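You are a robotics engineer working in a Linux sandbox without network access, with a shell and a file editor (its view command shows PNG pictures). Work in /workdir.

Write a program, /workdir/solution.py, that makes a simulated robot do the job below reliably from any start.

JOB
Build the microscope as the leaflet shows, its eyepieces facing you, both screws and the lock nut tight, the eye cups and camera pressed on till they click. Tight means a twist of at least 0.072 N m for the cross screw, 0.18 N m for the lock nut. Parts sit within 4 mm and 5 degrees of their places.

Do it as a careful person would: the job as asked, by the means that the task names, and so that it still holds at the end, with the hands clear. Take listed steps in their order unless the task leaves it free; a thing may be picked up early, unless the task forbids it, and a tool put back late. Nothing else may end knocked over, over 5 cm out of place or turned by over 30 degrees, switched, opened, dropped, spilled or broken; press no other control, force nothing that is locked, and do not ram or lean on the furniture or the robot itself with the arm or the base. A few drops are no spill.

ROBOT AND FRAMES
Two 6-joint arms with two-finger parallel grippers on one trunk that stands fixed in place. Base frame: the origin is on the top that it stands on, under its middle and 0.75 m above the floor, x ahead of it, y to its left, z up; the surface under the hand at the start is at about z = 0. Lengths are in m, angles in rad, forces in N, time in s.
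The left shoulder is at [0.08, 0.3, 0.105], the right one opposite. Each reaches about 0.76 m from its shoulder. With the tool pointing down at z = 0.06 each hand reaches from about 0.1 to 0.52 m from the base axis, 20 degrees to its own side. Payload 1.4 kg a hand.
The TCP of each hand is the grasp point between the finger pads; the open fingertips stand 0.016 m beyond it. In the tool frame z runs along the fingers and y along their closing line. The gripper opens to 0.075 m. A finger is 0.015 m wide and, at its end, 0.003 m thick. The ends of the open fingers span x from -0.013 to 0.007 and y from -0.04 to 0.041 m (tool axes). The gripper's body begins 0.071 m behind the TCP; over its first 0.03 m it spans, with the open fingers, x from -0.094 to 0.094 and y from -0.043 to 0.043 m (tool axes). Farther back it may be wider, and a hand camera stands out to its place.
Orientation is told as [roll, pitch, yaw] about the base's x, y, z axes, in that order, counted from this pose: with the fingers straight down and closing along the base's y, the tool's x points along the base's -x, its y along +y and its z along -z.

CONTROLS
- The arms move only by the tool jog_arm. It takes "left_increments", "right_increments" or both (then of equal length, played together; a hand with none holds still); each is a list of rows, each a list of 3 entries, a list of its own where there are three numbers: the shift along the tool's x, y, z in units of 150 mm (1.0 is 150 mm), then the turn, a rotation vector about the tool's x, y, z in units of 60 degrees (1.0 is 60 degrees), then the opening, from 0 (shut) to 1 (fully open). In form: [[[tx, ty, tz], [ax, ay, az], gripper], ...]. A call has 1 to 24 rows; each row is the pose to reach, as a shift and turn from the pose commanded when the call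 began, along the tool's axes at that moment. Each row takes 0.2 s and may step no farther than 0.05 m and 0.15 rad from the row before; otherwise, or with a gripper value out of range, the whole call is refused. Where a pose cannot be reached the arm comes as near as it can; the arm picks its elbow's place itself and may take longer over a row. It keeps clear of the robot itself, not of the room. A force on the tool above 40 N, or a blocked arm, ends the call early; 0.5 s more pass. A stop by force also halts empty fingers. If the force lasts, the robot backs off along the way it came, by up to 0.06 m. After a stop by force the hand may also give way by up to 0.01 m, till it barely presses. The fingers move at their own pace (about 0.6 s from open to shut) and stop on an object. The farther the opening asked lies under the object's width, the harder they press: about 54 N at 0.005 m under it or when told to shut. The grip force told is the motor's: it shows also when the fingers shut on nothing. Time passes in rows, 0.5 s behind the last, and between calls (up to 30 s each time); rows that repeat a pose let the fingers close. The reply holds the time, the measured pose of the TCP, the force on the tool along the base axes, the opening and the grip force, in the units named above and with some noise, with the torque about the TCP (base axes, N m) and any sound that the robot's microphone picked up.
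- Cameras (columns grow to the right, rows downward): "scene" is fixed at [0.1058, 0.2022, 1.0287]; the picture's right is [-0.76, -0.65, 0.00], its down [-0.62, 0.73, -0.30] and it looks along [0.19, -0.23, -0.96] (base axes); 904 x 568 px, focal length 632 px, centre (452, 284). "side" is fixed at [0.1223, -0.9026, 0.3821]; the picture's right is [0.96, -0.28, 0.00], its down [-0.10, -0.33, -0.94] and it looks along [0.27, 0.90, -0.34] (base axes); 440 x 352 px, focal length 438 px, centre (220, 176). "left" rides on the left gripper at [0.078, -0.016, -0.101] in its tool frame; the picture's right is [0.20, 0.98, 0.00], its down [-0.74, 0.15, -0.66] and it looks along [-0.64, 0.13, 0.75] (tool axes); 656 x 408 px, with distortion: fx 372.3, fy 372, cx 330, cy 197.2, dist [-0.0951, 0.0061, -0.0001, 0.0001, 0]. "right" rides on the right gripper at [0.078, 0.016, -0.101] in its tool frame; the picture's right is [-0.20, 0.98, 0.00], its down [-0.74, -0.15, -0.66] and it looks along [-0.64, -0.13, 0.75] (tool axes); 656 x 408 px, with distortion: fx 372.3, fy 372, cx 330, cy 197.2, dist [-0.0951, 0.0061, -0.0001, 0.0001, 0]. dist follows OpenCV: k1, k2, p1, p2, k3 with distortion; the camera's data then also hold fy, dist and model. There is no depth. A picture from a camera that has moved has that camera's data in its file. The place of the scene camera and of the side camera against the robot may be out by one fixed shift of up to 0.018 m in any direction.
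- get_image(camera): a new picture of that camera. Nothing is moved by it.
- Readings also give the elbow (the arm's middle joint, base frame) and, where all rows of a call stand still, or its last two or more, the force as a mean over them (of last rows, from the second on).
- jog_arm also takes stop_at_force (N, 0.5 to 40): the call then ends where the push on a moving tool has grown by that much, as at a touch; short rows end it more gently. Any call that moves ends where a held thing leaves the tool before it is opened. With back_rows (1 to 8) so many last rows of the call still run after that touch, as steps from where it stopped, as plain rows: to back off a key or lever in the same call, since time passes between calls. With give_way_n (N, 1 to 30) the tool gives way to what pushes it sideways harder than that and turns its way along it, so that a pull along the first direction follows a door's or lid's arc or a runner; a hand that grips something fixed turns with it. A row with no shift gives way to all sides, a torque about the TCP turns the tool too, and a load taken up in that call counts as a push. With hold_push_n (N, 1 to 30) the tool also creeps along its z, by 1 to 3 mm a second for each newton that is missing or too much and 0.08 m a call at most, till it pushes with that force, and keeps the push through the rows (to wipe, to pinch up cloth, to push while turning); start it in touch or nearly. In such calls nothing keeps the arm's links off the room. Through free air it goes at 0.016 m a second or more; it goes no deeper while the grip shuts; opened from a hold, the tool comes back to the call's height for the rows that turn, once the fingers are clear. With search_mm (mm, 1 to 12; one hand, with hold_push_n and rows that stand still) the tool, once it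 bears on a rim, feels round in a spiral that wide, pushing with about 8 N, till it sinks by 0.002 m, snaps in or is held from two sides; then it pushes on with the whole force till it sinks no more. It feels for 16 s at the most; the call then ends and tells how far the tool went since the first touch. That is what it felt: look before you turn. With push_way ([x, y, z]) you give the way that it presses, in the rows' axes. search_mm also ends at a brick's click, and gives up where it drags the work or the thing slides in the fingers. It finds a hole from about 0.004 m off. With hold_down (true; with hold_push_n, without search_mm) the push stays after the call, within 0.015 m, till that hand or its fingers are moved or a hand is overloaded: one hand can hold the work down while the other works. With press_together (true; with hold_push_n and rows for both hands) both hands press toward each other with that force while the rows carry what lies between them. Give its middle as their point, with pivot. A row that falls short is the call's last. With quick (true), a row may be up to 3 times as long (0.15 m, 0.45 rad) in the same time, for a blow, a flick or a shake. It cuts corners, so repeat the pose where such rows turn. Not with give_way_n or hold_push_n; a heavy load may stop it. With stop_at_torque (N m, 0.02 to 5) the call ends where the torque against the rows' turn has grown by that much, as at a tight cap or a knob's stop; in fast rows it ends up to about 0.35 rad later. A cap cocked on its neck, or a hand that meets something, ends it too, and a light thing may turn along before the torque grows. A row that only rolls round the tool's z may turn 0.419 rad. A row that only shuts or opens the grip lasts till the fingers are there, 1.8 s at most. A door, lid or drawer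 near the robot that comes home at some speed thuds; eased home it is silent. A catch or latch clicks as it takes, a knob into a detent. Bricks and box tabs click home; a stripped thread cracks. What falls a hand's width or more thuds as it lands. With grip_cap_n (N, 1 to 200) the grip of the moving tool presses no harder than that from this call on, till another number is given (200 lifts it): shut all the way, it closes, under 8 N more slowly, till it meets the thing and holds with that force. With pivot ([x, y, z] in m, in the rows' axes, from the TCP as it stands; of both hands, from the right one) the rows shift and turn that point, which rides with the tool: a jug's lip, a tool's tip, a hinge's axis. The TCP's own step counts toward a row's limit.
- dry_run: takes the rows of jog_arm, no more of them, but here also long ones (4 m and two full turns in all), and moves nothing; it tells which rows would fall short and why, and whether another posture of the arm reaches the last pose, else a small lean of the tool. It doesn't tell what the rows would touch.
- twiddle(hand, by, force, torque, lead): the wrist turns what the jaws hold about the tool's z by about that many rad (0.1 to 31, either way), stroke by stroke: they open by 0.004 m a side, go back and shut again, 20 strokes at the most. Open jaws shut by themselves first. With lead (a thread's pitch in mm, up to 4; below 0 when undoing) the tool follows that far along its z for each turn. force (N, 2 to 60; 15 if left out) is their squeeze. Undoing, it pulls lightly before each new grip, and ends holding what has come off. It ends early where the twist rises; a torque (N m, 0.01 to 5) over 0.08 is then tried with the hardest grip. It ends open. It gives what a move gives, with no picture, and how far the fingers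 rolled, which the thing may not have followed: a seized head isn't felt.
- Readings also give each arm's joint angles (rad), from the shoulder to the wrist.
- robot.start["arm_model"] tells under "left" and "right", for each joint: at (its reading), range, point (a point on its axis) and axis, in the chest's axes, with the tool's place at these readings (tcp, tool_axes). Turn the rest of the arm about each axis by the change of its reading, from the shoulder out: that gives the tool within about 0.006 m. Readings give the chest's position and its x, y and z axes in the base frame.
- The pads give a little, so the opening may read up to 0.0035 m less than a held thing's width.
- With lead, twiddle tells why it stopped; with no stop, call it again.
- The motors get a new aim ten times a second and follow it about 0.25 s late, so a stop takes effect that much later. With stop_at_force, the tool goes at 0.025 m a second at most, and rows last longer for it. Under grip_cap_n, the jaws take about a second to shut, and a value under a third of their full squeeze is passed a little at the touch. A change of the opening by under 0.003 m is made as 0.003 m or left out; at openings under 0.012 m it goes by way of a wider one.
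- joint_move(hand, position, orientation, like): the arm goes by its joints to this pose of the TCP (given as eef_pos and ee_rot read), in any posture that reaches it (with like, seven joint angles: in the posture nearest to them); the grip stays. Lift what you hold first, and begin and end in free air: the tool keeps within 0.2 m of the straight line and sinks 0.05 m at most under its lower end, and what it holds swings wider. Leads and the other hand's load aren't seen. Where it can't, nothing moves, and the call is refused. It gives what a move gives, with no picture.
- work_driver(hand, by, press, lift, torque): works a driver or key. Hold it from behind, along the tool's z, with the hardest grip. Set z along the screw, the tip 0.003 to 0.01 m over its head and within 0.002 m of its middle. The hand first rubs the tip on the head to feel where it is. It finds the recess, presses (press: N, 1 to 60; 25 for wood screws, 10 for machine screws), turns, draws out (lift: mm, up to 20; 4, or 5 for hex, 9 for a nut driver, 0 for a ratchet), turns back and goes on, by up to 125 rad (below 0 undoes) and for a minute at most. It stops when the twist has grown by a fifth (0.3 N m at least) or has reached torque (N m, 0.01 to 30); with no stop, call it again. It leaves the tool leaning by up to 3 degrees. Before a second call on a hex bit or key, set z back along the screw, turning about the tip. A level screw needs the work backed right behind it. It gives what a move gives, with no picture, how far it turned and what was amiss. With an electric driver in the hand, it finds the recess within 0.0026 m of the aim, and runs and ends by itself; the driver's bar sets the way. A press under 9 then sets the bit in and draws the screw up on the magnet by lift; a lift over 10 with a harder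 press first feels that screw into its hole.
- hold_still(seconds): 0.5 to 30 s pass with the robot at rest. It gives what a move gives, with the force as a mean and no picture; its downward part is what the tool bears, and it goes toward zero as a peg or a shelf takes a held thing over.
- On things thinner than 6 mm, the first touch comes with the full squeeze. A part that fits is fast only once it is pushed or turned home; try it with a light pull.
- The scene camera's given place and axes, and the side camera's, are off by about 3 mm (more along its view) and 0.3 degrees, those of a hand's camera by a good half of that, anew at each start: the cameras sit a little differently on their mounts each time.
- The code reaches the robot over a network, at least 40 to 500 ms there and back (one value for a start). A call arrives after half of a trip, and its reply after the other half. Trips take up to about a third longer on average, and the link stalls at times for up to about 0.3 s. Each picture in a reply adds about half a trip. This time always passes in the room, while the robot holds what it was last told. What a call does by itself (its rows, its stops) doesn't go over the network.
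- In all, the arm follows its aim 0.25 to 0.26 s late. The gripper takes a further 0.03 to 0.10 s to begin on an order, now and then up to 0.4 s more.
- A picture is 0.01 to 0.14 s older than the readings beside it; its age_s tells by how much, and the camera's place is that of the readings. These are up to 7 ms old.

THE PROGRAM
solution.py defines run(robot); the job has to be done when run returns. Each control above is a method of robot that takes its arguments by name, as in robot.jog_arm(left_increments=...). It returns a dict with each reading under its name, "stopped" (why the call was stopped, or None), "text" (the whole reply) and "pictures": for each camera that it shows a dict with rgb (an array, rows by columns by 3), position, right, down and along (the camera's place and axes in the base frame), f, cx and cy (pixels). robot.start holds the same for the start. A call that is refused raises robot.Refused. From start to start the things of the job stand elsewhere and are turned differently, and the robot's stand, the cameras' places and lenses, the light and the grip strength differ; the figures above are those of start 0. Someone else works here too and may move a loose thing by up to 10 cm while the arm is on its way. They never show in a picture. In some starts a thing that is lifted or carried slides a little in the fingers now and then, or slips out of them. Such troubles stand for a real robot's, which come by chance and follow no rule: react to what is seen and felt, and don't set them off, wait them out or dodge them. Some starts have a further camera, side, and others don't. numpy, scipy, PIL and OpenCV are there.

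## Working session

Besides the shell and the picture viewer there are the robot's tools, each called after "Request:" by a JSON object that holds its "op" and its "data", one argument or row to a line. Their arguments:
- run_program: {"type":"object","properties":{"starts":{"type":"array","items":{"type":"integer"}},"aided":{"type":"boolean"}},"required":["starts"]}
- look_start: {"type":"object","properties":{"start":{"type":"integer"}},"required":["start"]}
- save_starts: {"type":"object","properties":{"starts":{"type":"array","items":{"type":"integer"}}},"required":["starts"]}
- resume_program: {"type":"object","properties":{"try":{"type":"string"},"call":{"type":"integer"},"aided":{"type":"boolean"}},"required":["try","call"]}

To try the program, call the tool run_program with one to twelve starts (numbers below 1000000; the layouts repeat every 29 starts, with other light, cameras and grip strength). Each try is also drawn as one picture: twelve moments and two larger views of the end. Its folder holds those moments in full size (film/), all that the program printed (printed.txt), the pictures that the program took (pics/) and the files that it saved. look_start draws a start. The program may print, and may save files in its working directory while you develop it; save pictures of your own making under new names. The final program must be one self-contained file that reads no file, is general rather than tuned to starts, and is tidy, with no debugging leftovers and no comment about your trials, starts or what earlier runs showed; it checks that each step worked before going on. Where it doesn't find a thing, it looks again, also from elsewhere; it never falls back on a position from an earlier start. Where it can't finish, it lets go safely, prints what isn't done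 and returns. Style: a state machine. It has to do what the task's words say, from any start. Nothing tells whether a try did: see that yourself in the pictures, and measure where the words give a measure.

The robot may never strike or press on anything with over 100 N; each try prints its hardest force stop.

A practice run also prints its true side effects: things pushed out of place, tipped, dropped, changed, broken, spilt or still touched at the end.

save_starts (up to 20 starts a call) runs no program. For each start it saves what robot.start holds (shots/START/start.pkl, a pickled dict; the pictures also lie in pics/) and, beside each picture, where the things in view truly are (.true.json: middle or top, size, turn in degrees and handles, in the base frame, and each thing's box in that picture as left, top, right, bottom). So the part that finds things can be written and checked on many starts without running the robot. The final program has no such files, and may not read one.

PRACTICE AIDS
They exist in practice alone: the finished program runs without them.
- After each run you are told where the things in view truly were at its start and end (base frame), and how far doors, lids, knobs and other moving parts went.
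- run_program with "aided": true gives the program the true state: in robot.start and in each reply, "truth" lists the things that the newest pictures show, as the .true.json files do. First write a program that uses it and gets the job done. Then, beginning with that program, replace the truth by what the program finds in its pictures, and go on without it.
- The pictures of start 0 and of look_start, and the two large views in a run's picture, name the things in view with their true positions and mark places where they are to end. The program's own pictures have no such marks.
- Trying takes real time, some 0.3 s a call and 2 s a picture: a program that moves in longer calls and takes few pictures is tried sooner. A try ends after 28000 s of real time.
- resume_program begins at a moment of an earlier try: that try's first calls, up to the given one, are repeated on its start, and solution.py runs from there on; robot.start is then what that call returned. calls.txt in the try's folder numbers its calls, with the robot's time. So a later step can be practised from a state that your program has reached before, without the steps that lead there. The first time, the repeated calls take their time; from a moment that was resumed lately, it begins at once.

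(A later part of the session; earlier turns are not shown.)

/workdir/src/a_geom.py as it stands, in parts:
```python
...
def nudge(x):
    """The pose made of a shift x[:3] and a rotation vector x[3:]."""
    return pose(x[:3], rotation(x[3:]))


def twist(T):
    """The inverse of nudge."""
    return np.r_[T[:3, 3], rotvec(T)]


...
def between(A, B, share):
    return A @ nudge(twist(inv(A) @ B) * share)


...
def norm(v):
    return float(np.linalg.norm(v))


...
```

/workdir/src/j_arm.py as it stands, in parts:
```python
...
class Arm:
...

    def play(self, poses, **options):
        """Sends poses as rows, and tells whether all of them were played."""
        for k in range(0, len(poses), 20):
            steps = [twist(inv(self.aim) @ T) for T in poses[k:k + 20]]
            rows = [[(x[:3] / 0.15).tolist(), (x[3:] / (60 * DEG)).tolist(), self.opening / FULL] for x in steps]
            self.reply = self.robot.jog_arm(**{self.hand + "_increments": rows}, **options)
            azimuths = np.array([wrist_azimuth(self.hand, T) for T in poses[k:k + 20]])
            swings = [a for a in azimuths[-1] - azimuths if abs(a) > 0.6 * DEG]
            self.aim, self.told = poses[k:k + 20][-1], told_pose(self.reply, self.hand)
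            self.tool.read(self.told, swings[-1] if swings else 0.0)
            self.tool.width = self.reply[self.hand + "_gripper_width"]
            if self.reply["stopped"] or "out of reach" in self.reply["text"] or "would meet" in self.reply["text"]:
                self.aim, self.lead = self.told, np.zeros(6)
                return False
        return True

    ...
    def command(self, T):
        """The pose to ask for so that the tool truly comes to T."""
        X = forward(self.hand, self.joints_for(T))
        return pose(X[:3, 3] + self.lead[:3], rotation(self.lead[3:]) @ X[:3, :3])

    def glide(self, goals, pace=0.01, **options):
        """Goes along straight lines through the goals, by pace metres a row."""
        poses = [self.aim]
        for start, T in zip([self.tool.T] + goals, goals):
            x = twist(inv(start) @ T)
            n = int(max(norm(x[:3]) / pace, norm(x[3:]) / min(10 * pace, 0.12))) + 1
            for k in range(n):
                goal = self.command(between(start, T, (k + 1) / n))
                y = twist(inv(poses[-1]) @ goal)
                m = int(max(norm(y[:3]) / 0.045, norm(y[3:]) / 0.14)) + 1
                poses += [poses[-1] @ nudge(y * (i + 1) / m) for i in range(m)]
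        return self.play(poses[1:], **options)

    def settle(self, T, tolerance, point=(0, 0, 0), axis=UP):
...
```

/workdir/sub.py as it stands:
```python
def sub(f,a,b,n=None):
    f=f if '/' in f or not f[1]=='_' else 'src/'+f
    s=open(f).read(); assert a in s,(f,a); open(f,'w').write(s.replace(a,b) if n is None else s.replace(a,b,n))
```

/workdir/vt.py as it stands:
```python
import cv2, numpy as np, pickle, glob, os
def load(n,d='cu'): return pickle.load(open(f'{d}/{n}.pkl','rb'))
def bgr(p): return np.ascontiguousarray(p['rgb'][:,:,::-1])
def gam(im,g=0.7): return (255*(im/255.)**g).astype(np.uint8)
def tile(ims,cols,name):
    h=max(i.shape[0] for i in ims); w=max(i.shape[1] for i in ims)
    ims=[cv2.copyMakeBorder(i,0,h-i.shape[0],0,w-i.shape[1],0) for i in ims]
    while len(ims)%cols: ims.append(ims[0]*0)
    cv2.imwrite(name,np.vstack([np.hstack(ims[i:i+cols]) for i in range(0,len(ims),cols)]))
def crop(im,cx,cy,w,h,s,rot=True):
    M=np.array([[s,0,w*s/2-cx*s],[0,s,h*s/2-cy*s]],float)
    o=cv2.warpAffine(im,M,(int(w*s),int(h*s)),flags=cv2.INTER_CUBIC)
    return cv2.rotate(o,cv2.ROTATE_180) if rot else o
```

```bash
cd /workdir; cat src/m_turn.py src/o_job.py dev.py fixes.py rs.sh lg.sh solution.py
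```

```text
from l_fit import *
# ---------------------------------------------------------------------------------------------
# Running a screw or a nut down. The tool can't stand upright over either, so the leaning hand
# pinches the head and swings round the thread's axis, stroke by stroke. Its pads are the clutch.

FINGERTIP = (0, 0, 16 * MM)


class Swing:
    """A way to hold a head, and the angles round its axis between which the hand is free to go."""

    def __init__(self, hand, lean, flip):
        self.hand, self.lean, self.flip, self.first, self.last = hand, lean, flip, 0.0, 0.0

    @property
    def middle(self):
        return (self.first + self.last) / 2


class Turning:
    def __init__(self, hands, step, carrier, thing):
        self.hands, self.step, self.carrier, self.thing = hands, step, carrier, thing
        self.head, self.thread = step.kind.shape.solids[-1], step.thread
        self.opening = 2 * self.head.outer[0] + 6 * MM
        self.swing = self.plan()
        self.arm = hands.arms[self.swing.hand]

    def goal(self, swing, angle, height):
        """The tool's pose, with the fingers' lowest corner on the axis, for a head that stands so high."""
        corner = self.head.T[2, 3] - self.head.height + max(height, 0) + self.thread.over
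        return (self.carrier.T @ self.step.seat @ rz(angle) @ shift(0, 0, corner)
                @ ry(-swing.lean) @ DOWN @ rz(swing.flip) @ mm(6 if swing.flip else -7, 0, -16))

    def plan(self):
        """The swing that is longest, and easy on the joints."""
        planner, angles, options = Planner(self.hands.world, self.thing), np.arange(360, 0, -4) * DEG, []

        def free(swing, angle):
            poses = [self.goal(swing, angle, height) for height in (2 * MM, self.thread.travel + 8 * MM)]
            return (all(planner.strain(swing.hand, T) < math.inf for T in poses)
                    and planner.crowding(swing.hand, poses, self.opening + 7 * MM) < math.inf)

        for swing in [Swing(hand, lean * DEG, flip) for hand in HANDS for lean in (*LEANS[1:-1], 15, 54) for flip in (0, math.pi)]:
            marks = [free(swing, angle) for angle in angles] * 2
            count, k = max(((marks[k:k + 30] + [False]).index(False), k) for k in range(len(angles)))
            swing.first, swing.last = angles[k], angles[k] - (count - 1) * 4 * DEG
            options.append((count * (1 if swing.hand == "right" else 0.7) - 3 * swing.lean, swing))
        swing = max(options, key=lambda option: option[0])[1]
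        if swing.first - swing.last < 10 * DEG:
            raise Trouble("no hand has room to turn the %s" % self.step.name)
        return swing

    def approach(self, height):
        arm, swing, middle = self.hands.use(self.arm.hand), self.swing, self.swing.middle
        arm.travel(arm.joints_for(self.goal(swing, middle, height + HOVER)), self.opening)
        for level, tolerance in ((height + 9 * MM, 1 * MM), (max(height, 4 * MM), 0.6 * MM)):
            self.hands.look(arm.hand, self.thing)
            arm.glide([self.goal(swing, middle, level)], 3 * MM)
            arm.settle(self.goal(swing, middle, level), tolerance, FINGERTIP)
        arm.glide([self.goal(swing, angle, height) for angle in np.linspace(middle, swing.first, 6)], 0.012)

    def stroke(self, height, push=0.0, **options):
        """Pinches the head, swings ahead, lets go and swings back. Tells whether it "turned", "stopped" or "missed"."""
        arm, swing = self.arm, self.swing
        angles = np.linspace(swing.first, swing.last, int((swing.first - swing.last) / 0.135) + 2)
        rows = [arm.command(shift(0, 0, -push * (angle < swing.first)) @ self.goal(swing, angle, height)) for angle in angles]
        lead, width = arm.lead, arm.grip(0, self.thread.squeeze, rows[1:], **options)
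        stopped = arm.reply["stopped"]
        f, t, g, e = arm.force, arm.reply[arm.hand + "_wrist_torque"], arm.reply[arm.hand + "_grip_force"], twist(inv(self.goal(swing, swing.last, height)) @ arm.tool.T)
        reached = min(range(len(rows)), key=lambda k: norm(rows[k] - arm.aim))
        arm.grip(self.opening, then=rows[max(reached - 1, 0)::-1])
        error = apply(self.goal(swing, swing.first, height), FINGERTIP) - apply(arm.tool.T, FINGERTIP)
        arm.lead = np.clip(lead + np.r_[0.3 * error[:2], np.zeros(4)], -0.02, 0.02)
        note("  stroke", height * 1e3, width, g, f, np.array(t), e, error * 1e3, arm.force, reached)
        if abs(width - 2 * self.head.outer[0]) > 2.5 * MM or norm(error) > 4 * MM or stopped and "torque" not in stopped:
            return "missed"
        return "stopped" if stopped else "turned"

    def leave(self, height):
        self.thing.reset(self.carrier, self.step.seat @ shift(0, 0, max(height, 0)), spread(np.array([0.1, 0.1, 0.7]) * MM, 0.1))
        self.arm.glide([self.goal(self.swing, self.swing.first, height + 7 * MM), self.goal(self.swing, self.swing.middle, height + HOVER)], 6 * MM)

    def run(self):
        """Turns till two strokes running meet the twist, then lets the pads slip on the head twice."""
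        each = 1.1 * (self.swing.first - self.swing.last) / (2 * math.pi) * self.thread.pitch
        height = self.thread.travel
        for _ in range(8):
            self.approach(height)
            results = []
            while "missed" not in results and len(results) < 40 and height > -self.thread.travel:
                firm, push = results.count("stopped") > 1, 1.5 * MM * (height > self.thread.travel - 3 * each)
                results.append(self.stroke(height) if firm else self.stroke(height, push, stop_at_torque=self.thread.twist))
                height -= each * (results[-1] == "turned" and not firm)
                if results[-4:] == ["stopped", "stopped", "turned", "turned"]:
                    return self.leave(0.0)
                if results[-2:] == ["stopped", "turned"] and not firm:
                    results = ["turned"] * len(results)
                elif results[-1] == "stopped":
                    height = min(height, 0.0)
            self.leave(height)
        raise Trouble("the %s does not get tight" % self.step.name)
from m_turn import *
# ---------------------------------------------------------------------------------------------
# The job, as a state machine. Each state is a method that gives the next one.


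class Job:
    MOST_TROUBLES = 10

    def __init__(self, robot):
        self.hands = Hands(robot)
        self.world = self.hands.world
        self.built, self.errand, self.troubles, self.errands = {"base": self.world.base}, None, 0, 0
        self.state = self.survey

    @property
    def step(self):
        return next((step for step in STEPS if step.name not in self.built), None)

    @property
    def carrier(self):
        return self.built[self.step.carrier]

    def run(self):
        while self.state:
            try:
                self.state = self.state()
            except Trouble as trouble:
                note("TROUBLE", trouble)
                self.troubles += 1
                self.state = self.recover if self.troubles < self.MOST_TROUBLES else self.give_up
            checkpoint(self)

    def survey(self):
        self.hands.survey()
        return self.plan

    def plan(self):
        if self.step is None:
            return self.finish
        things = [thing for thing in self.world.things if thing.kind is self.step.kind and thing.parent is None]
        if not any(thing.known for thing in things):
            self.hands.find(things[:1], things[0].T[:2, 3])
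            if not things[0].known:
                raise Trouble("no %s is found" % self.step.kind.name)
        self.errand = Fetching(self.world, self.step, self.carrier).errand(self.errands < 3)
        self.errands += 1
        if self.errand is None or self.errands > 20:
            raise Trouble("there is no way to get at the %s" % self.step.name)
        note("errand", self.step.name, self.errand.thing.kind.name, self.errand.fits, desc(self.errand.pick), desc(self.errand.goal), self.errand.goal.T[:2, 3])
        return self.take

    def take(self):
        self.hands.pick(self.errand.thing, self.errand.pick)
        return self.fit if self.errand.fits else self.set_down

    def set_down(self):
        self.hands.put(self.errand.goal)
        return self.plan

    def fit(self):
        fitting = Fitting(self.hands, self.step, self.carrier, self.errand.goal)
        fitting.enter()
        fitting.slide()
        if self.step.clicks:
            fitting.click()
        fitting.let_go()
        return self.turn if self.step.thread else self.accept

    def turn(self):
        Turning(self.hands, self.step, self.carrier, self.errand.thing).run()
        return self.accept

    def accept(self):
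        thing, step = self.errand.thing, self.step
        seat = min((step.seat @ turn for turn in step.kind.turns), key=lambda T: norm(T - thing.local))
        thing.reset(self.carrier, seat, loosely(thing.shape, 0.2 * MM, 0.1))
        self.built[step.name], self.troubles, self.errands = thing, 0, 0
        return self.plan

    def recover(self):
        if any(arm.held for arm in self.hands.arms.values()):
            return None
        return self.plan

    def give_up(self):
        return None

    def finish(self):
        for hand in HANDS:
            self.hands.park(hand)
        return None


def checkpoint(job):
    pass


def desc(stance):
    return ""
# dev harness: call counting, checkpoints, overlays, truth
import sys,os,pickle,json,time,io
sys.path[:0]=['/workdir','/workdir/src']
import importlib
MODS=sorted(f[:-3] for f in os.listdir('/workdir/src') if f.endswith('.py'))
top=importlib.import_module(MODS[-1]); globals().update({k:v for k,v in vars(top).items() if not k.startswith('__')})
import dv
from t6 import KN,truth_pose,things_of,LEAF,desc
def fmt(x):
    if isinstance(x,np.ndarray):
        if x.shape==(6,): return '[%s|%s]'%(' '.join('%.1f'%(v*1e3) for v in x[:3]),' '.join('%.1f'%(v/DEG) for v in x[3:]))
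        return '['+' '.join('%.3g'%v for v in x.ravel())+']'
    return '%.4g'%x if isinstance(x,float) else str(x)
class Rob:
    def __init__(s,robot): s.r,s.n,s.start,s.Refused,s.t,s.truth=robot,0,robot.start,robot.Refused,0,None; s.log=open('log.txt','w')
    def __getattr__(s,k):
        def f(**kw):
            s.n+=1; r=getattr(s.r,k)(**kw); s.t=r.get('time_s',s.t)
            if 'truth' in r: s.truth=things_of(r['truth'])
            ex=[l for l in r.get('text','').split('\n') if not l.startswith(('time_s','left_','right_','chest','stops so far')) and 'joints allow' not in l and k!='get_image']
            if ex: s.note('   !',' / '.join(ex)[:400])
            return r
        return f
    def note(s,*a): print(s.n,*map(fmt,a),file=s.log,flush=True)
R=[None]
def _note(*a): R[0].note(*a) if R[0] else print(*map(fmt,a))
for m in MODS:
    if hasattr(sys.modules[m],'note'): sys.modules[m].note=_note
note=_note
NAMED={}
for k,v in list(globals().items()):
    if isinstance(v,Kind):
        NAMED[k]=v; NAMED[k+'.s']=v.shape
        for i,g in enumerate(v.grips): NAMED[f'{k}.g{i}']=g
for i,st in enumerate(STEPS): NAMED[f'st{i}']=st
IDS={id(v):k for k,v in NAMED.items()}
class Pk(pickle.Pickler):
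    def persistent_id(s,o): return 'robot' if isinstance(o,Rob) else 'blanks' if type(o) is dict and isinstance(o.get('right'),Picture) else IDS.get(id(o))
class Up(pickle.Unpickler):
    def persistent_load(s,k): return R[0] if k=='robot' else World.blanks if k=='blanks' else NAMED[k]
World.blanks={h:Picture(pickle.load(open('/workdir/shots/1/start.pkl','rb'))['pictures'][h]) for h in HANDS}
def save(obj,tag):
    os.makedirs('ck',exist_ok=True); Pk(open(f'ck/{R[0].n}.pkl','wb')).dump(obj); note('== checkpoint',tag,'t=%.0f'%R[0].t)
def restore(path):
    if R[0] is not None: R[0].n=int(os.path.basename(path)[:-4])
    return Up(open(path,'rb')).load()
import zlib
_view,_follow=World.view,World.follow
def view(w,data,name):
    if R[0] is not None:
        f=io.BytesIO(); d=dict(data); d['rgb']=cv2.imencode('.png',np.asarray(d['rgb']))[1]; Pk(f).dump((w,d,name)); os.makedirs('o',exist_ok=True)
        open(f'o/{R[0].n or name}.z','wb').write(zlib.compress(f.getvalue(),1))
    return _view(w,data,name)
def brief(v): return ' '.join(f'{t.kind.name.split()[-1][:5]}:{v.amount[t]:.0f}/{q:.2f}' for t,q in v.quality.items())
def follow(w,v,*a,**k):
    _follow(w,v,*a,**k)
    if R[0] is not None: note('  look',brief(v))
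    return v
World.view,World.follow=view,follow
def rundir(r):
    import glob; r=str(r); return glob.glob(f'/workdir/runs/{int(r.split("_")[0]):03d}_start{r.split("_")[1] if "_" in r else "*"}')[0]
def replay(r,n):
    w,d,name=Up(io.BytesIO(zlib.decompress(open(f'{rundir(r)}/o/{n}.z','rb').read()))).load(); d['rgb']=cv2.imdecode(d['rgb'],1)
    return w,d,name
def start(robot):
    R[0]=Rob(robot); return R[0]
def from_truth(w,truth):
    for t in truth:
        k=KN.get(t['name'])
        if k is None: continue
        T=truth_pose(t,k)
        if any(x.kind is k and norm(apply(x.T,k.shape.centre)-apply(T,k.shape.centre))<0.012 for x in w.known()): continue
        x=next((x for x in w.things if x.kind is k and not x.known),None)
        if x: x.put(T,1.5*MM,1.5 if k.folds or k is SCREW else .1)
import o_job,traceback
o_job.desc=desc
UPTO=[99]
def _ck(job):
    save(job,'%s next=%s'%(job.step and job.step.name,job.state and job.state.__name__))
    if len(job.built)-1>=UPTO[0]: job.state=None
o_job.checkpoint=_ck
def go(robot,resume=None,upto=99,fix=None):
    rob=start(robot); UPTO[0]=upto
    try:
        job=restore(f'/workdir/runs/{resume[0]}/ck/{resume[1]}.pkl') if resume else Job(rob)
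        if fix: job=fix(job,rob) or job
        job.run()
    except Exception: note(traceback.format_exc())
Tool.slack=0.0
World.refused=[]
from dev import *
def old(x,rob):
    H,built,st=x; J=Job.__new__(Job); J.hands,J.world,J.built,J.troubles,J.errands=H,H.world,built,0,0
    built['column'].reset(H.world.base,STEPS[3].seat.copy(),loosely(COLUMN.shape,.1*MM,.05))
    J.errand=Errand.__new__(Errand); J.errand.thing=st; J.state=J.turn
    st.reset(H.world.base,STEPS[4].seat@mm(0,0,5),loosely(SCREW.shape,.2*MM,.05))
    return J
#!/bin/sh
# rs.sh TRY CALL UPTO [fixname]: write a solution.py that resumes the job (TRY - = fresh)
if [ "$1" = - ]; then R=None; else R="('$1',$2)"; fi
printf "import sys; sys.path.insert(0,'/workdir')\nfrom fixes import *\ndef run(robot): go(robot,$R,$3,${4:-None})\n" > /workdir/solution.py
#!/bin/sh
# lg.sh RUN [width] [start] [from call]: the log without look lines, strokes thinned
grep -v -e '  look' -e '   patch' -e '   review' -e 'next=take' -e 'next=set_down' -e '   leaflet' /workdir/runs/$(printf %03d $1)_start${3:-*}/log.txt | awk -v f=${4:-0} '($1+0>=f || $1+0==0) && (!/  stroke/ || n++%15==0)' | sed 's/; the commanded pose is now the measured one//; s/== checkpoint/==/' | cut -c1-${2:-200}
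import sys; sys.path.insert(0,'/workdir')
from fixes import *
def run(robot): go(robot,('029_start1',214),7,old)
```

```bash
cd /workdir; cat src/e_kin.py src/f_belief.py
```

```text
from d_picture import *
# ---------------------------------------------------------------------------------------------
# The arms' kinematics. Joints: azimuth, shoulder, elbow, wrist pitch, wrist yaw, roll.

HANDS = ("right", "left")
OTHER = {"right": "left", "left": "right"}
ROOT = {"right": np.array([0.06, -0.3, 0.105]), "left": np.array([0.06, 0.3, 0.105])}
UPPER_ARM, FOREARM, WRIST, HAND, HAND_OFFSET, SHOULDER_OFFSET = 0.264, 0.2522, 0.0739, 0.1666, 0.044, 0.02
ELBOW_BEND = 0.2402
JOINT_LOW = np.array([-2.3, -1.0, 0.45, -1.5359, -1.5359, -2.0595])
JOINT_HIGH = np.array([2.3, 2.0595, 2.75, 1.5359, 1.5359, 2.0595])
MOUNT = {"right": nudge([0.0777, 0.0161, -0.101, -0.5147, -0.633, 1.690])}
MOUNT["left"] = np.diag([1, -1, 1, 1]) @ MOUNT["right"] @ np.diag([-1, 1, 1, 1])


def links(hand, q):
    """The frames of the turret, upper arm, forearm, wrist link, hand and tool."""
    turret = pose(ROOT[hand]) @ rz(q[0])
    upper = turret @ shift(SHOULDER_OFFSET, 0, 0) @ ry(q[1])
    fore = upper @ shift(0, 0, UPPER_ARM) @ ry(q[2] - ELBOW_BEND)
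    wrist = fore @ shift(0, 0, FOREARM) @ ry(q[3] + ELBOW_BEND)
    palm = wrist @ shift(0, 0, WRIST) @ rx(-q[4])
    return turret, upper, fore, wrist, palm, palm @ rz(q[5]) @ shift(HAND_OFFSET, 0, HAND)


def forward(hand, q):
    return links(hand, q)[5]


def joint_motions(hand, q):
    """The tool's small motion, in its own axes, for a turn of each joint."""
    frames = links(hand, q)
    back = inv(frames[5])
    axes = ((0, 5, 1), (1, 4, 1), (2, 4, 1), (3, 4, 1), (4, 3, -1), (4, 5, 1))
    return np.stack([sign * adjoint(back @ frames[link])[:, axis] for link, axis, sign in axes], 1)


def wrist_place(hand, T):
    return T[:3, 3] - HAND * T[:3, 2] - HAND_OFFSET * T[:3, 0] - ROOT[hand]


def wrist_azimuth(hand, T):
    return math.atan2(*wrist_place(hand, T)[1::-1])


def inverse(hand, T):
    """The joint angles for a tool pose, or None where it is too far."""
    x, y, z = wrist_place(hand, T)
    azimuth = math.atan2(y, x)
    local = rz(-azimuth) @ T
    yaw = math.asin(max(-1.0, min(1.0, local[1, 2])))
    pitch = wrap(math.atan2(local[0, 2], local[2, 2]) - 2.5) + 2.5
    r, h = math.hypot(x, y) - SHOULDER_OFFSET - WRIST * math.sin(pitch), z - WRIST * math.cos(pitch)
    cosine = (r * r + h * h - UPPER_ARM ** 2 - FOREARM ** 2) / (2 * UPPER_ARM * FOREARM)
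    if abs(cosine) > 1:
        return None
    bend = math.acos(cosine)
    shoulder = math.atan2(r, h) - math.atan2(FOREARM * math.sin(bend), UPPER_ARM + FOREARM * cosine)
    rolled = rx(yaw) @ ry(-pitch) @ local
    elbow = bend + ELBOW_BEND
    return np.array([azimuth, shoulder, elbow, pitch - shoulder - elbow, yaw, math.atan2(rolled[1, 0], rolled[0, 0])])


def joint_room(q):
    """How far the joints are from their nearest limit."""
    return -1.0 if q is None else float(min((q - JOINT_LOW).min(), (JOINT_HIGH - q).min()))


def told_pose(reply, hand):
    roll, pitch, yaw = reply[hand + "_ee_rot"]
    return pose(reply[hand + "_eef_pos"]) @ rz(yaw) @ ry(pitch) @ rx(roll) @ DOWN


def finger_hulls(hand, opening):
    """Convex pieces of the gripper that the hand's camera sees, in the tool frame."""
    tip = [(7.5, 0, 16), (7.5, 2.5, 16), (-6, 0, 17), (-6, 2.5, 17), (7.5, 6.3, -10), (7.5, 0.5, -10), (-24, 0, -10)]
    blade = [(7.5, 6.3, -10), (7.5, 0.5, -10), (-24, 0, -10), (-60, 0, -52), (7, 3, -52), (6.5, 24, -49),
             (6, 24.2, -59), (6, 24, -75), (6, 3, -75), (-60, 0, -75)]
    rack = [(x, y, z) for x in (6.5, -8) for y in (24, -35) for z in (-59.5, -80)]
    rail = [(x, y, z) for x in (3, -45) for y in (-52, 52) for z in (-67, -85)]
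    side = -1 if hand == "right" else 1
    pieces = [(np.array(piece) * MM + [0, opening / 2, 0]) * [1, s, 1] for piece in (tip, blade) for s in (1, -1)]
    return pieces + [(np.array(rack) * MM + [0, opening / 2, 0]) * [1, side, 1], np.array(rail) * MM]


def grid(xs, ys, zs):
    return np.stack(np.meshgrid(xs, ys, zs), -1).reshape(-1, 3)


def finger_points():
    """Points over the finger on the side of +y, its inner face at y = 0."""
    points = []
    for z in (16, 12, 7, 1, -6, -14, -23, -32, -41, -50, -59):
        back, thick = np.interp(-z, (-16, 58), (-6, -94)), np.interp(-z, (-16, 50), (3, 24))
        xs = np.linspace(7, back, max(int((7 - back) / (5 if z > -10 else 9)), 2) + 1)
        points += [(x, 0, z) for x in xs] + [(x, thick, z) for x in xs]
    return np.array(points) * MM


def hand_balls(hand, opening):
    """Rows of x, y, z and radius for the two fingers, then for the rest of the hand, in the tool frame."""
    finger = np.c_[FINGER + (0, opening / 2, 0), np.maximum(-FINGER[:, 2], 0) * 0.03]
    return np.vstack([finger, finger * (1, -1, 1, 1), PALM[hand]])


def palm_balls(hand):
    """Rows of x, y, z and radius that cover the gripper's body and its camera, in the tool frame."""
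    side = 1 if hand == "right" else -1
    rail = [(*p, 10) for p in grid(np.linspace(-84, -3, 7), np.linspace(-43, 43, 7), (-69, -80))]
    motor = [(-44, 0, z, 36) for z in (-105, -130, -155)]
    camera = [(x, 16 * side, z, r) for x, z, r in ((78, -101, 17), (85, -109, 17), (58, -110, 11), (42, -112, 11), (26, -112, 11), (10, -112, 11))]
    return np.array(rail + motor + camera) * MM


def arm_balls(frames):
    """Rows of x, y, z and radius that cover the upper arm, the forearm and the wrist."""
    _, upper, fore, wrist, palm, _ = frames
    places = np.array([T[:3, 3] for T in (upper, fore, wrist, palm)])
    return np.c_[np.vstack([ARM_SHARES @ places, apply(palm, (-0.065, 0, 0))]), ARM_RADII]


FINGER = finger_points()
PALM = {hand: palm_balls(hand) for hand in HANDS}
ARM_SHARES = np.array([np.roll((1 - s, s, 0, 0), k) for k, n in enumerate((5, 6, 2)) for s in np.arange(1, n + 1) / n])
ARM_RADII = np.array([0.055] * 11 + [0.045] * 3)
from e_kin import *
# ---------------------------------------------------------------------------------------------
# What is believed: one Kalman filter over the errors of the arms, the cameras and the parts.


class Belief:
    def __init__(self):
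        self.P, self.members = np.zeros((0, 0)), []

    def enter(self, member, covariance):
        n = len(self.P)
        self.P = np.pad(self.P, (0, 6))
        self.P[n:, n:] = covariance
        self.members.append(member)
        return slice(n, n + 6)

    def observe(self, J, H, b):
        """Takes in a measurement of J times the error, given as information H and b."""
        PJ = self.P @ J.T
        gain = np.linalg.inv(np.eye(len(H)) + H @ J @ PJ)
        error = PJ @ gain @ b
        self.P -= PJ @ gain @ H @ PJ.T
        self.P = (self.P + self.P.T) / 2
        for member in self.members:
            member.correct(error[member.slot])


class Numbers:
    """Six uncertain numbers."""

    def __init__(self, belief, values, deviations):
        self.x = np.array(values, float)
        self.slot = belief.enter(self, np.diag(np.square(deviations)))

    def correct(self, error):
        self.x += error


class Frame:
    """An uncertain pose, fixed to a parent or (with none) to the table."""

    def __init__(self, belief, parent, T, covariance):
        self.belief, self.parent, self.local = belief, parent, T
        self.slot = belief.enter(self, covariance)

    def correct(self, error):
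        self.local = self.local @ nudge(error)

    @property
    def T(self):
        return self.local if self.parent is None else self.parent.T @ self.local

    def sensitivity(self):
        """How the pose moves, in its own axes, with the filter's errors."""
        if self.parent is None:
            J = np.zeros((6, len(self.belief.P)))
        else:
            J = adjoint(inv(self.local)) @ self.parent.sensitivity()
        J[:, self.slot] += np.eye(6)
        return J

    def against(self, other):
        """The pose in the frame of other, and its sensitivity."""
        if other is None:
            return self.T, self.sensitivity()
        T = inv(other.T) @ self.T
        return T, self.sensitivity() - adjoint(inv(T)) @ other.sensitivity()

    def doubt(self, other=None):
        J = self.against(other)[1]
        return J @ self.belief.P @ J.T

    def attach(self, parent):
        self.local, J = self.against(parent)
        self.parent, P = parent, self.belief.P
        P[self.slot] = J @ P
        P[:, self.slot] = P @ J.T

    def loosen(self, covariance):
        self.belief.P[self.slot, self.slot] += covariance

    def reset(self, parent, T, covariance):
        self.parent, self.local, P = parent, T, self.belief.P
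        P[self.slot] = P[:, self.slot] = 0
        self.loosen(covariance)

    def measure(self, other, error, covariance, axes=np.eye(6)):
        """Takes in that the pose against other is off by error, along these of its own axes."""
        H = np.linalg.inv(covariance)
        self.belief.observe(axes @ self.against(other)[1], H, H @ error)


class Tool(Frame):
    """Where a hand truly is. Its own pose is the part of the error that changes with the posture."""

    PLAY = 0.12 * DEG

    def __init__(self, belief, hand, q):
        self.hand, self.q, self.width, self.load, self.slack = hand, q, 75 * MM, 0.0, 0.0
        self.root = Frame(belief, None, pose(ROOT[hand]), spread(4 * MM, 0.7))
        self.offsets = Numbers(belief, np.zeros(6), np.array([0.7, 0.7, 0.7, 2, 2, 2.5]) * DEG)
        self.give = Numbers(belief, np.array([0, 0.03, 0.02, 0.4, 0.55, 0.6]) * DEG,
                            np.array([0.01, 0.04, 0.06, 0.25, 0.3, 0.3]) * DEG)
        super().__init__(belief, None, np.eye(4), self.wobble())
        self.camera = Frame(belief, self, MOUNT[hand], spread(1.5 * MM, 0.25))

    def wobble(self, degrees=(0.05, 0.04, 0.04, 0.08, 0.09, 0.08), metres=0.2 * MM):
        J = joint_motions(self.hand, self.q) * degrees * DEG
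        return J @ J.T + spread(metres, 0.0)

    def torques(self, q):
        """What the weights turn the joints with."""
        torques = np.zeros(6)
        _, upper, fore, wrist, palm, tool = links(self.hand, q)
        masses = ((1.47, upper, (0, 0, 0.13), 2), (0.98, fore, (0, 0, 0.13), 3), (0.47, wrist, (0, 0, 0.04), 4),
                  (0.4, palm, (0, 0, 0), 5), (0.7, tool, (-0.035, 0, -0.087), 6), (self.load, tool, (0, 0, 0), 6))
        places = np.array([T[:3, 3] for T in (upper, upper, fore, wrist, palm, palm)])
        axes = np.array([(0, 0, 1), upper[:3, 1], fore[:3, 1], wrist[:3, 1], -palm[:3, 0], palm[:3, 2]])
        for mass, T, centre, n in masses:
            lever = apply(T, centre) - places[:n]
            torques[:n] += 9.81 * mass * (lever[:, 0] * axes[:n, 1] - lever[:, 1] * axes[:n, 0])
        return torques

    def sag(self, q):
        """How far the links lie off their motors, by weight and by the play in the gears."""
        torques = self.torques(q)
        return self.give.x * torques + self.PLAY * np.tanh(torques / 0.1) + (self.slack, 0, 0, 0, 0, 0)

    def true_joints(self, q):
        return q + self.offsets.x + self.sag(q)

    def at(self, q):
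        return self.root.T @ pose(-ROOT[self.hand]) @ forward(self.hand, self.true_joints(q)) @ self.local

    def frames(self, q):
        """About where the links are at these readings."""
        place = self.root.local @ pose(-ROOT[self.hand])
        return [place @ T for T in links(self.hand, q + self.offsets.x + self.droop)]

    def balls(self, q, opening):
        frames = self.frames(q)
        return np.vstack([moved(frames[5], hand_balls(self.hand, opening)), arm_balls(frames)])

    def rough_joints(self, T):
        """About the readings at which the hand has this pose, or None."""
        q = inverse(self.hand, pose(ROOT[self.hand]) @ inv(self.root.local) @ T)
        return None if q is None else q - self.offsets.x - self.droop

    def joints_for(self, T):
        q = self.rough_joints(T @ inv(self.local))
        return None if q is None else q + self.droop - self.sag(q)

    @property
    def droop(self):
        return self.give.x * (0, 4, 4, 0.5, 0, 0) + self.PLAY * np.array([0, 1, 1, 1, 0, 0])

    @property
    def T(self):
        return self.at(self.q)

    def sensitivity(self):
        J = adjoint(inv(self.T) @ self.root.T) @ self.root.sensitivity()
        J[:, self.offsets.slot] = joint_motions(self.hand, self.true_joints(self.q))
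        J[:, self.give.slot] = J[:, self.offsets.slot] * self.torques(self.q)
        J[:, self.slot] = np.eye(6)
        return J

    def read(self, T, swing=0.0):
        """Takes a new reading of the pose. swing is the first joint's last clear turn, where that is known."""
        q = inverse(self.hand, T)
        if q is None:
            return
        swing = swing or q[0] - self.q[0]
        kept, P = math.exp(-norm(q - self.q) / 0.5), self.belief.P
        self.q, self.local = q, nudge(kept * twist(self.local))
        slack, self.slack = self.slack, float(np.clip(self.slack - swing, -self.PLAY, self.PLAY))
        P[self.slot] *= kept
        P[:, self.slot] *= kept
        self.loosen((1 - kept ** 2) * self.wobble() + self.wobble(np.eye(6)[0] * 0.2 * abs(slack - self.slack) / DEG, 0))
```

```bash
cd /workdir; python3 - <<'E'
from sub import sub
sub('j_arm.py','''    def play(self, poses, **options):
        """Sends poses as rows, and tells whether all of them were played."""
        for k in range(0, len(poses), 20):
''','''    def play(self, goals, **options):
        """Sends poses as rows, and tells whether all of them were played."""
        poses = [self.aim]
        for T in goals:
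            x = twist(inv(poses[-1]) @ T)
            n = int(max(norm(x[:3]) / 0.045, norm(x[3:]) / 0.14)) + 1
            poses += [poses[-1] @ nudge(x * (i + 1) / n) for i in range(n)]
        for k in range(1, len(poses), 20):
''')
sub('j_arm.py','''        poses = [self.aim]
        for start, T in zip([self.tool.T] + goals, goals):
            x = twist(inv(start) @ T)
            n = int(max(norm(x[:3]) / pace, norm(x[3:]) / min(10 * pace, 0.12))) + 1
            for k in range(n):
                goal = self.command(between(start, T, (k + 1) / n))
                y = twist(inv(poses[-1]) @ goal)
                m = int(max(norm(y[:3]) / 0.045, norm(y[3:]) / 0.14)) + 1
                poses += [poses[-1] @ nudge(y * (i + 1) / m) for i in range(m)]
        return self.play(poses[1:], **options)
''','''        poses = []
        for start, T in zip([self.tool.T] + goals, goals):
            x = twist(inv(start) @ T)
            n = int(max(norm(x[:3]) / pace, norm(x[3:]) / min(10 * pace, 0.12))) + 1
            poses += [self.command(between(start, T, (k + 1) / n)) for k in range(n)]
        return self.play(poses, **options)
''')
E
./rs.sh 029_start1 214 8 old
```

```text
(no output)
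```

Request:
{"op": "resume_program", "data": {
  "try": "029_start1",
  "call": 214
}}

```text
start 1: the program ran to its end; ended at 870 s after 250 calls; force stops 0; side effects: none; picture: runs/041_start1/film.png
truly, at the start (base frame, m): microscope base middle [0.361, -0.376, 0.015], turned -92.0 degrees; stage disc middle [0.166, -0.244, 0.004], turned 85.0 degrees; stage clip middle [0.087, -0.442, 0.009], turned -126.0 degrees; stage clip middle [0.15, -0.45, 0.009], turned 165.0 degrees; upright column middle [0.607, -0.025, 0.089], turned -122.0 degrees; long spacer middle [0.137, -0.125, 0.035], turned 121.0 degrees; ring lamp middle [0.422, -0.201, 0.01], turned 177.0 degrees; short spacer middle [0.478, -0.041, 0.01], turned 79.0 degrees; focus arm middle [0.253, -0.194, 0.025], turned -179.0 degrees; zoom barrel middle [0.471, -0.511, 0.051], turned 90.0 degrees; binocular head middle [0.546, -0.698, 0.031], turned 175.0 degrees; eyepiece middle [0.214, -0.631, 0.022], turned -93.0 degrees; eyepiece middle [0.41, -0.546, 0.022], turned -99.0 degrees; camera tube middle [0.3, -0.55, 0.021], turned 162.0 degrees; cross screw middle [0.517, -0.628, 0.004], turned 10.0 degrees; cross screw middle [0.31, -0.627, 0.004], turned 24.0 degrees
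truly, at the end (base frame, m): microscope base middle [0.361, -0.376, 0.015], turned -92.0 degrees; stage disc middle [0.331, -0.375, 0.022], turned 80.0 degrees; stage clip middle [0.35, -0.342, 0.027], turned -119.0 degrees; stage clip middle [0.347, -0.409, 0.027], turned 116.0 degrees; upright column middle [0.421, -0.379, 0.107], turned 88.0 degrees; long spacer middle [0.137, -0.125, 0.035], turned 121.0 degrees; ring lamp middle [0.422, -0.201, 0.01], turned 177.0 degrees; short spacer middle [0.478, -0.041, 0.01], turned 79.0 degrees; focus arm middle [0.253, -0.194, 0.025], turned -179.0 degrees; zoom barrel middle [0.471, -0.511, 0.051], turned 90.0 degrees; binocular head middle [0.546, -0.698, 0.031], turned 175.0 degrees; eyepiece middle [0.214, -0.631, 0.022], turned -93.0 degrees; eyepiece middle [0.41, -0.546, 0.022], turned -99.0 degrees; camera tube middle [0.3, -0.55, 0.021], turned 162.0 degrees; cross screw middle [0.412, -0.425, 0.026], turned 3.0 degrees; cross screw middle [0.422, -0.346, 0.02], turned 84.0 degrees
```

```bash
cd /workdir; ./lg.sh 41 190
```

```text
224   stroke 5 0.0076 53.3 [-7.1 -1.7 -0.2] [-0.01 -0.02 0.06] [0.7 -0.7 1.3|0.1 -0.4 -0.5] [0.195 -0.741 1.17] [0.5 1 -1.6] 7
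254   stroke 3.24 0.0076 53.3 [-6.8 -1.9 -0.9] [-0.08 -0.06 0.01] [1.1 -0.6 1.0|-0.1 0.0 -0.4] [-0.373 -0.178 1.06] [5.9 3 0.3] 7
284   stroke 1.48 0.0078 53.6 [-3.1 -2.9 -0.5] [-0.08 0 0.04] [-0.2 -0.9 0.7|-0.6 -0.5 -0.4] [-0.208 0.202 -0.229] [1.9 1.7 1.1] 7
323   stroke -0.28 0.0076 52.6 [-5.6 -2.2 0.3] [-0.02 -0.06 0.08] [-1.4 -0.9 -0.0|-0.5 -0.4 -0.2] [0.387 0.802 -1.32] [0.6 4.4 2.7] 7
326    ! stopped in row 4 (right hand): the torque grew by the amount asked
328    ! stopped in row 4 (right hand): the torque grew by the amount asked
334 == left screw next=accept t=682
334 == right screw next=plan t=682
334 errand right screw camera False r c0.4 l27 w40 h-82 z35 r c0.4 l27 w40 h-60 z35 [0.415 -0.715]
343 grip camera 0.0414 [-0.0 0.4 -0.1|-0.1 0.2 -0.3]
348 put camera [-1.1 -0.9 -0.5|0.1 0.6 -0.5]
352 == right screw next=plan t=712
352 errand right screw screw True r c0.9 l39 w9 h12 z25 r c2.3 l39 w9 h43^ z25 b1.5 [0.427 -0.413]
356 TROUBLE the screw is not seen in its place
356 == right screw next=recover t=721
356 == right screw next=plan t=721
356 errand right screw screw True r c0.9 l39 w9 h12 z25 r c2.3 l39 w9 h43^ z25 b1.5 [0.427 -0.413]
359 TROUBLE the screw is not seen in its place
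359 == right screw next=recover t=724
359 == right screw next=plan t=724
359 errand right screw screw True r c0.9 l39 w9 h12 z25 r c2.3 l39 w9 h43^ z25 b1.5 [0.427 -0.413]
362 TROUBLE the screw is not seen in its place
362 == right screw next=recover t=728
362 == right screw next=plan t=728
362 errand right screw screw True r c0.9 l39 w9 h12 z25 r c2.3 l39 w9 h43^ z25 b1.5 [0.427 -0.413]
364   nudged screw 0.3513 0.5677 [-0.5 1.3 -3.9|-0.1 0.0 0.0]
370 grip screw 0.0076 [-0.1 -1.0 0.1|-0.2 0.1 -0.1]
371 == right screw next=fit t=738
374 held thing not seen
376 held thing not seen
378 hover [0.1 -0.1 17.7|-0.2 -0.2 -0.1] [0.5 0.4 0.8|0.5 0.5 0.5] [-0.3 -0.4 -0.8]
379 probe [1.4 0.4 -3.7|-0.1 -0.6 -0.1] [-1.1 0.4 3.9]
380 held thing not seen
380 seen [1.4 0.4 -3.1|-0.4 -0.6 -0.0] [-1.1 0.4 3.9]
381 home [3.6 0.8 11.6|-0.2 -1.6 0.1] [-3.2 -0.8 6.1]
385 result False [0.0 0.0 5.0|0.0 0.0 0.0] [1.5 1.5 1.5|2.0 2.0 2.0]
385 == right screw next=turn t=758
464 TROUBLE the right screw does not get tight
464 == right screw next=recover t=870
464 == right screw next=plan t=870
464 Traceback (most recent call last):
  File "/workdir/dev.py", line 87, in go
    job.run()
    ~~~~~~~^^
  File "/workdir/src/o_job.py", line 26, in run
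    self.state = self.state()
                 ~~~~~~~~~~^^
  File "/workdir/src/o_job.py", line 42, in plan
    self.hands.find(things[:1], things[0].T[:2, 3])
                                ~~~~~~^^^
IndexError: list index out of range
```

```bash
cd /workdir; grep -E '^(35[2-9]|36[0-9]|37[0-9]|38[0-9]) ' runs/041_start1/log.txt | grep look | cut -c1-150; cat ov.py; python3 ov.py 41 354 364 374 380 -s 0.6
```

```text
352   look head:214/0.71 camer:113/0.81
355   look barre:191/0.80 head:120/0.73 screw:26/0.29
358   look barre:188/0.80 head:120/0.78 screw:26/0.37
361   look barre:187/0.78 head:120/0.79 screw:25/0.34
364   look barre:187/0.78 head:119/0.80 screw:25/0.57
367   look barre:120/0.75 head:92/0.65 screw:26/0.61
374   look base:204/0.89 barre:218/0.89 colum:132/0.94 eyepi:96/0.58 clip:91/0.68 disc:74/0.78 nut:47/0.73 arm:28/0.33 clip:15/0.97
376   look base:182/0.87 barre:206/0.83 colum:126/0.93 clip:99/0.70 eyepi:84/0.52 disc:81/0.77 nut:39/0.78 clip:20/0.97
380   look base:133/0.85 barre:188/0.82 colum:121/0.93 clip:96/0.66 disc:86/0.77 eyepi:72/0.53 nut:30/0.88 clip:20/0.99
385   look base:220/0.86 barre:222/0.89 eyepi:120/0.60 colum:112/0.93 clip:89/0.69 disc:76/0.71 nut:69/0.58 arm:31/0.38 lamp:26/0.92 clip:19/0.99 scre
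387   look base:127/0.83 barre:245/0.82 eyepi:110/0.70 colum:95/0.78 disc:20/0.97 clip:19/0.98 lamp:13/0.16 screw:12/0.66 screw:11/0.35 camer:8/0.83
389   look base:110/0.84 barre:226/0.84 colum:118/0.86 eyepi:79/0.65 clip:16/0.98 lamp:14/0.14 disc:13/0.97 screw:12/0.70 screw:9/0.35
# ov.py RUN n1 n2 ... [-r raw] [-b before] [-c x,y,w,h] [-s scale] [-k kindname]: tile overlays
from dev import *
from vt import tile,gam
a=sys.argv[1:]; c=None; s=1.0; kn=None
if '-c' in a: c=list(map(int,a[a.index('-c')+1].split(',')))
if '-s' in a: s=float(a[a.index('-s')+1])
if '-k' in a: kn=a[a.index('-k')+1]
ns=[x for i,x in enumerate(a[1:],1) if x.isdigit() and a[i-1] not in('-s',)]; ims=[]
for n in ns:
    w,d,name=replay(a[0],n); v=w.view(d,name)
    if '-b' not in a: w.follow(v); print(n,brief(v))
    back=inv(v.camera.T); vis=[t for t in w.known() if v.picture.may_show(apply(back@t.T,t.shape.centre),t.shape.radius)]
    bodies=[(t.shape,back@t.T) for t in vis]; S=max(s,2)
    im=dv.draw(v.picture,bodies,S,ks=[] if '-r' in a else range(len(vis)),g=0.7)
    if kn:
        t=min((t for t in vis if kn in t.kind.name),key=lambda t:norm(apply(back@t.T,t.shape.centre))); uv=v.picture.project(apply(back@t.T,t.shape.centre)); W,H_=(c or [0,0,160,160])[2:]
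        cc=[int(max(0,uv[0]-W/2)),int(max(0,uv[1]-H_/2)),W,H_]
    else: cc=c
    if cc: im=im[int(S*cc[1]):int(S*(cc[1]+cc[3])),int(S*cc[0]):int(S*(cc[0]+cc[2]))]
    im=cv2.resize(im,None,fx=s/S,fy=s/S,interpolation=cv2.INTER_AREA); cv2.putText(im,n,(3,14),0,.5,(255,255,255)); ims.append(im)
tile(ims,min(len(ims),max(1,1400//ims[0].shape[1])),'v/a.png')Traceback (most recent call last):
  File "/workdir/ov.py", line 10, in <module>
    w,d,name=replay(a[0],n); v=w.view(d,name)
             ~~~~~~^^^^^^^^
  File "/workdir/dev.py", line 63, in replay
    w,d,name=Up(io.BytesIO(zlib.decompress(open(f'{rundir(r)}/o/{n}.z','rb').read()))).load(); d['rgb']=cv2.imdecode(d['rgb'],1)
                                           ~~~~^^^^^^^^^^^^^^^^^^^^^^^^^^^^^
FileNotFoundError: [Errno 2] No such file or directory: '/workdir/runs/041_start1/o/354.z'
```

View /workdir/v/a.png

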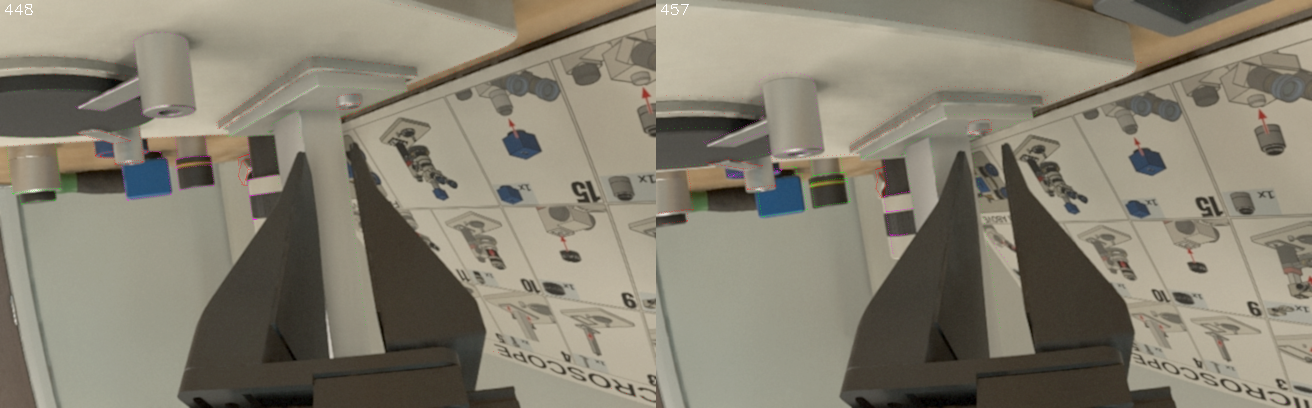

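```bash
cd /workdir; python3 ov.py 41 355 367 376 380 385 389 -s 0.7
```

```text
355 barre:191/0.80 head:120/0.73 screw:26/0.29
367 barre:120/0.75 head:92/0.65 screw:26/0.61
376 base:182/0.87 barre:206/0.83 colum:126/0.93 clip:99/0.70 eyepi:84/0.52 disc:81/0.77 nut:39/0.78 clip:20/0.97
380 base:133/0.85 barre:188/0.82 colum:121/0.93 clip:96/0.66 disc:86/0.77 eyepi:72/0.53 nut:30/0.88 clip:20/0.99
385 base:220/0.86 barre:222/0.89 eyepi:120/0.60 colum:112/0.93 clip:89/0.69 disc:76/0.71 nut:69/0.58 arm:31/0.38 lamp:26/0.92 clip:19/0.99 screw:10/0.26
389 base:110/0.84 barre:226/0.84 colum:118/0.86 eyepi:79/0.65 clip:16/0.98 lamp:14/0.14 disc:13/0.97 screw:12/0.70 screw:9/0.35
```

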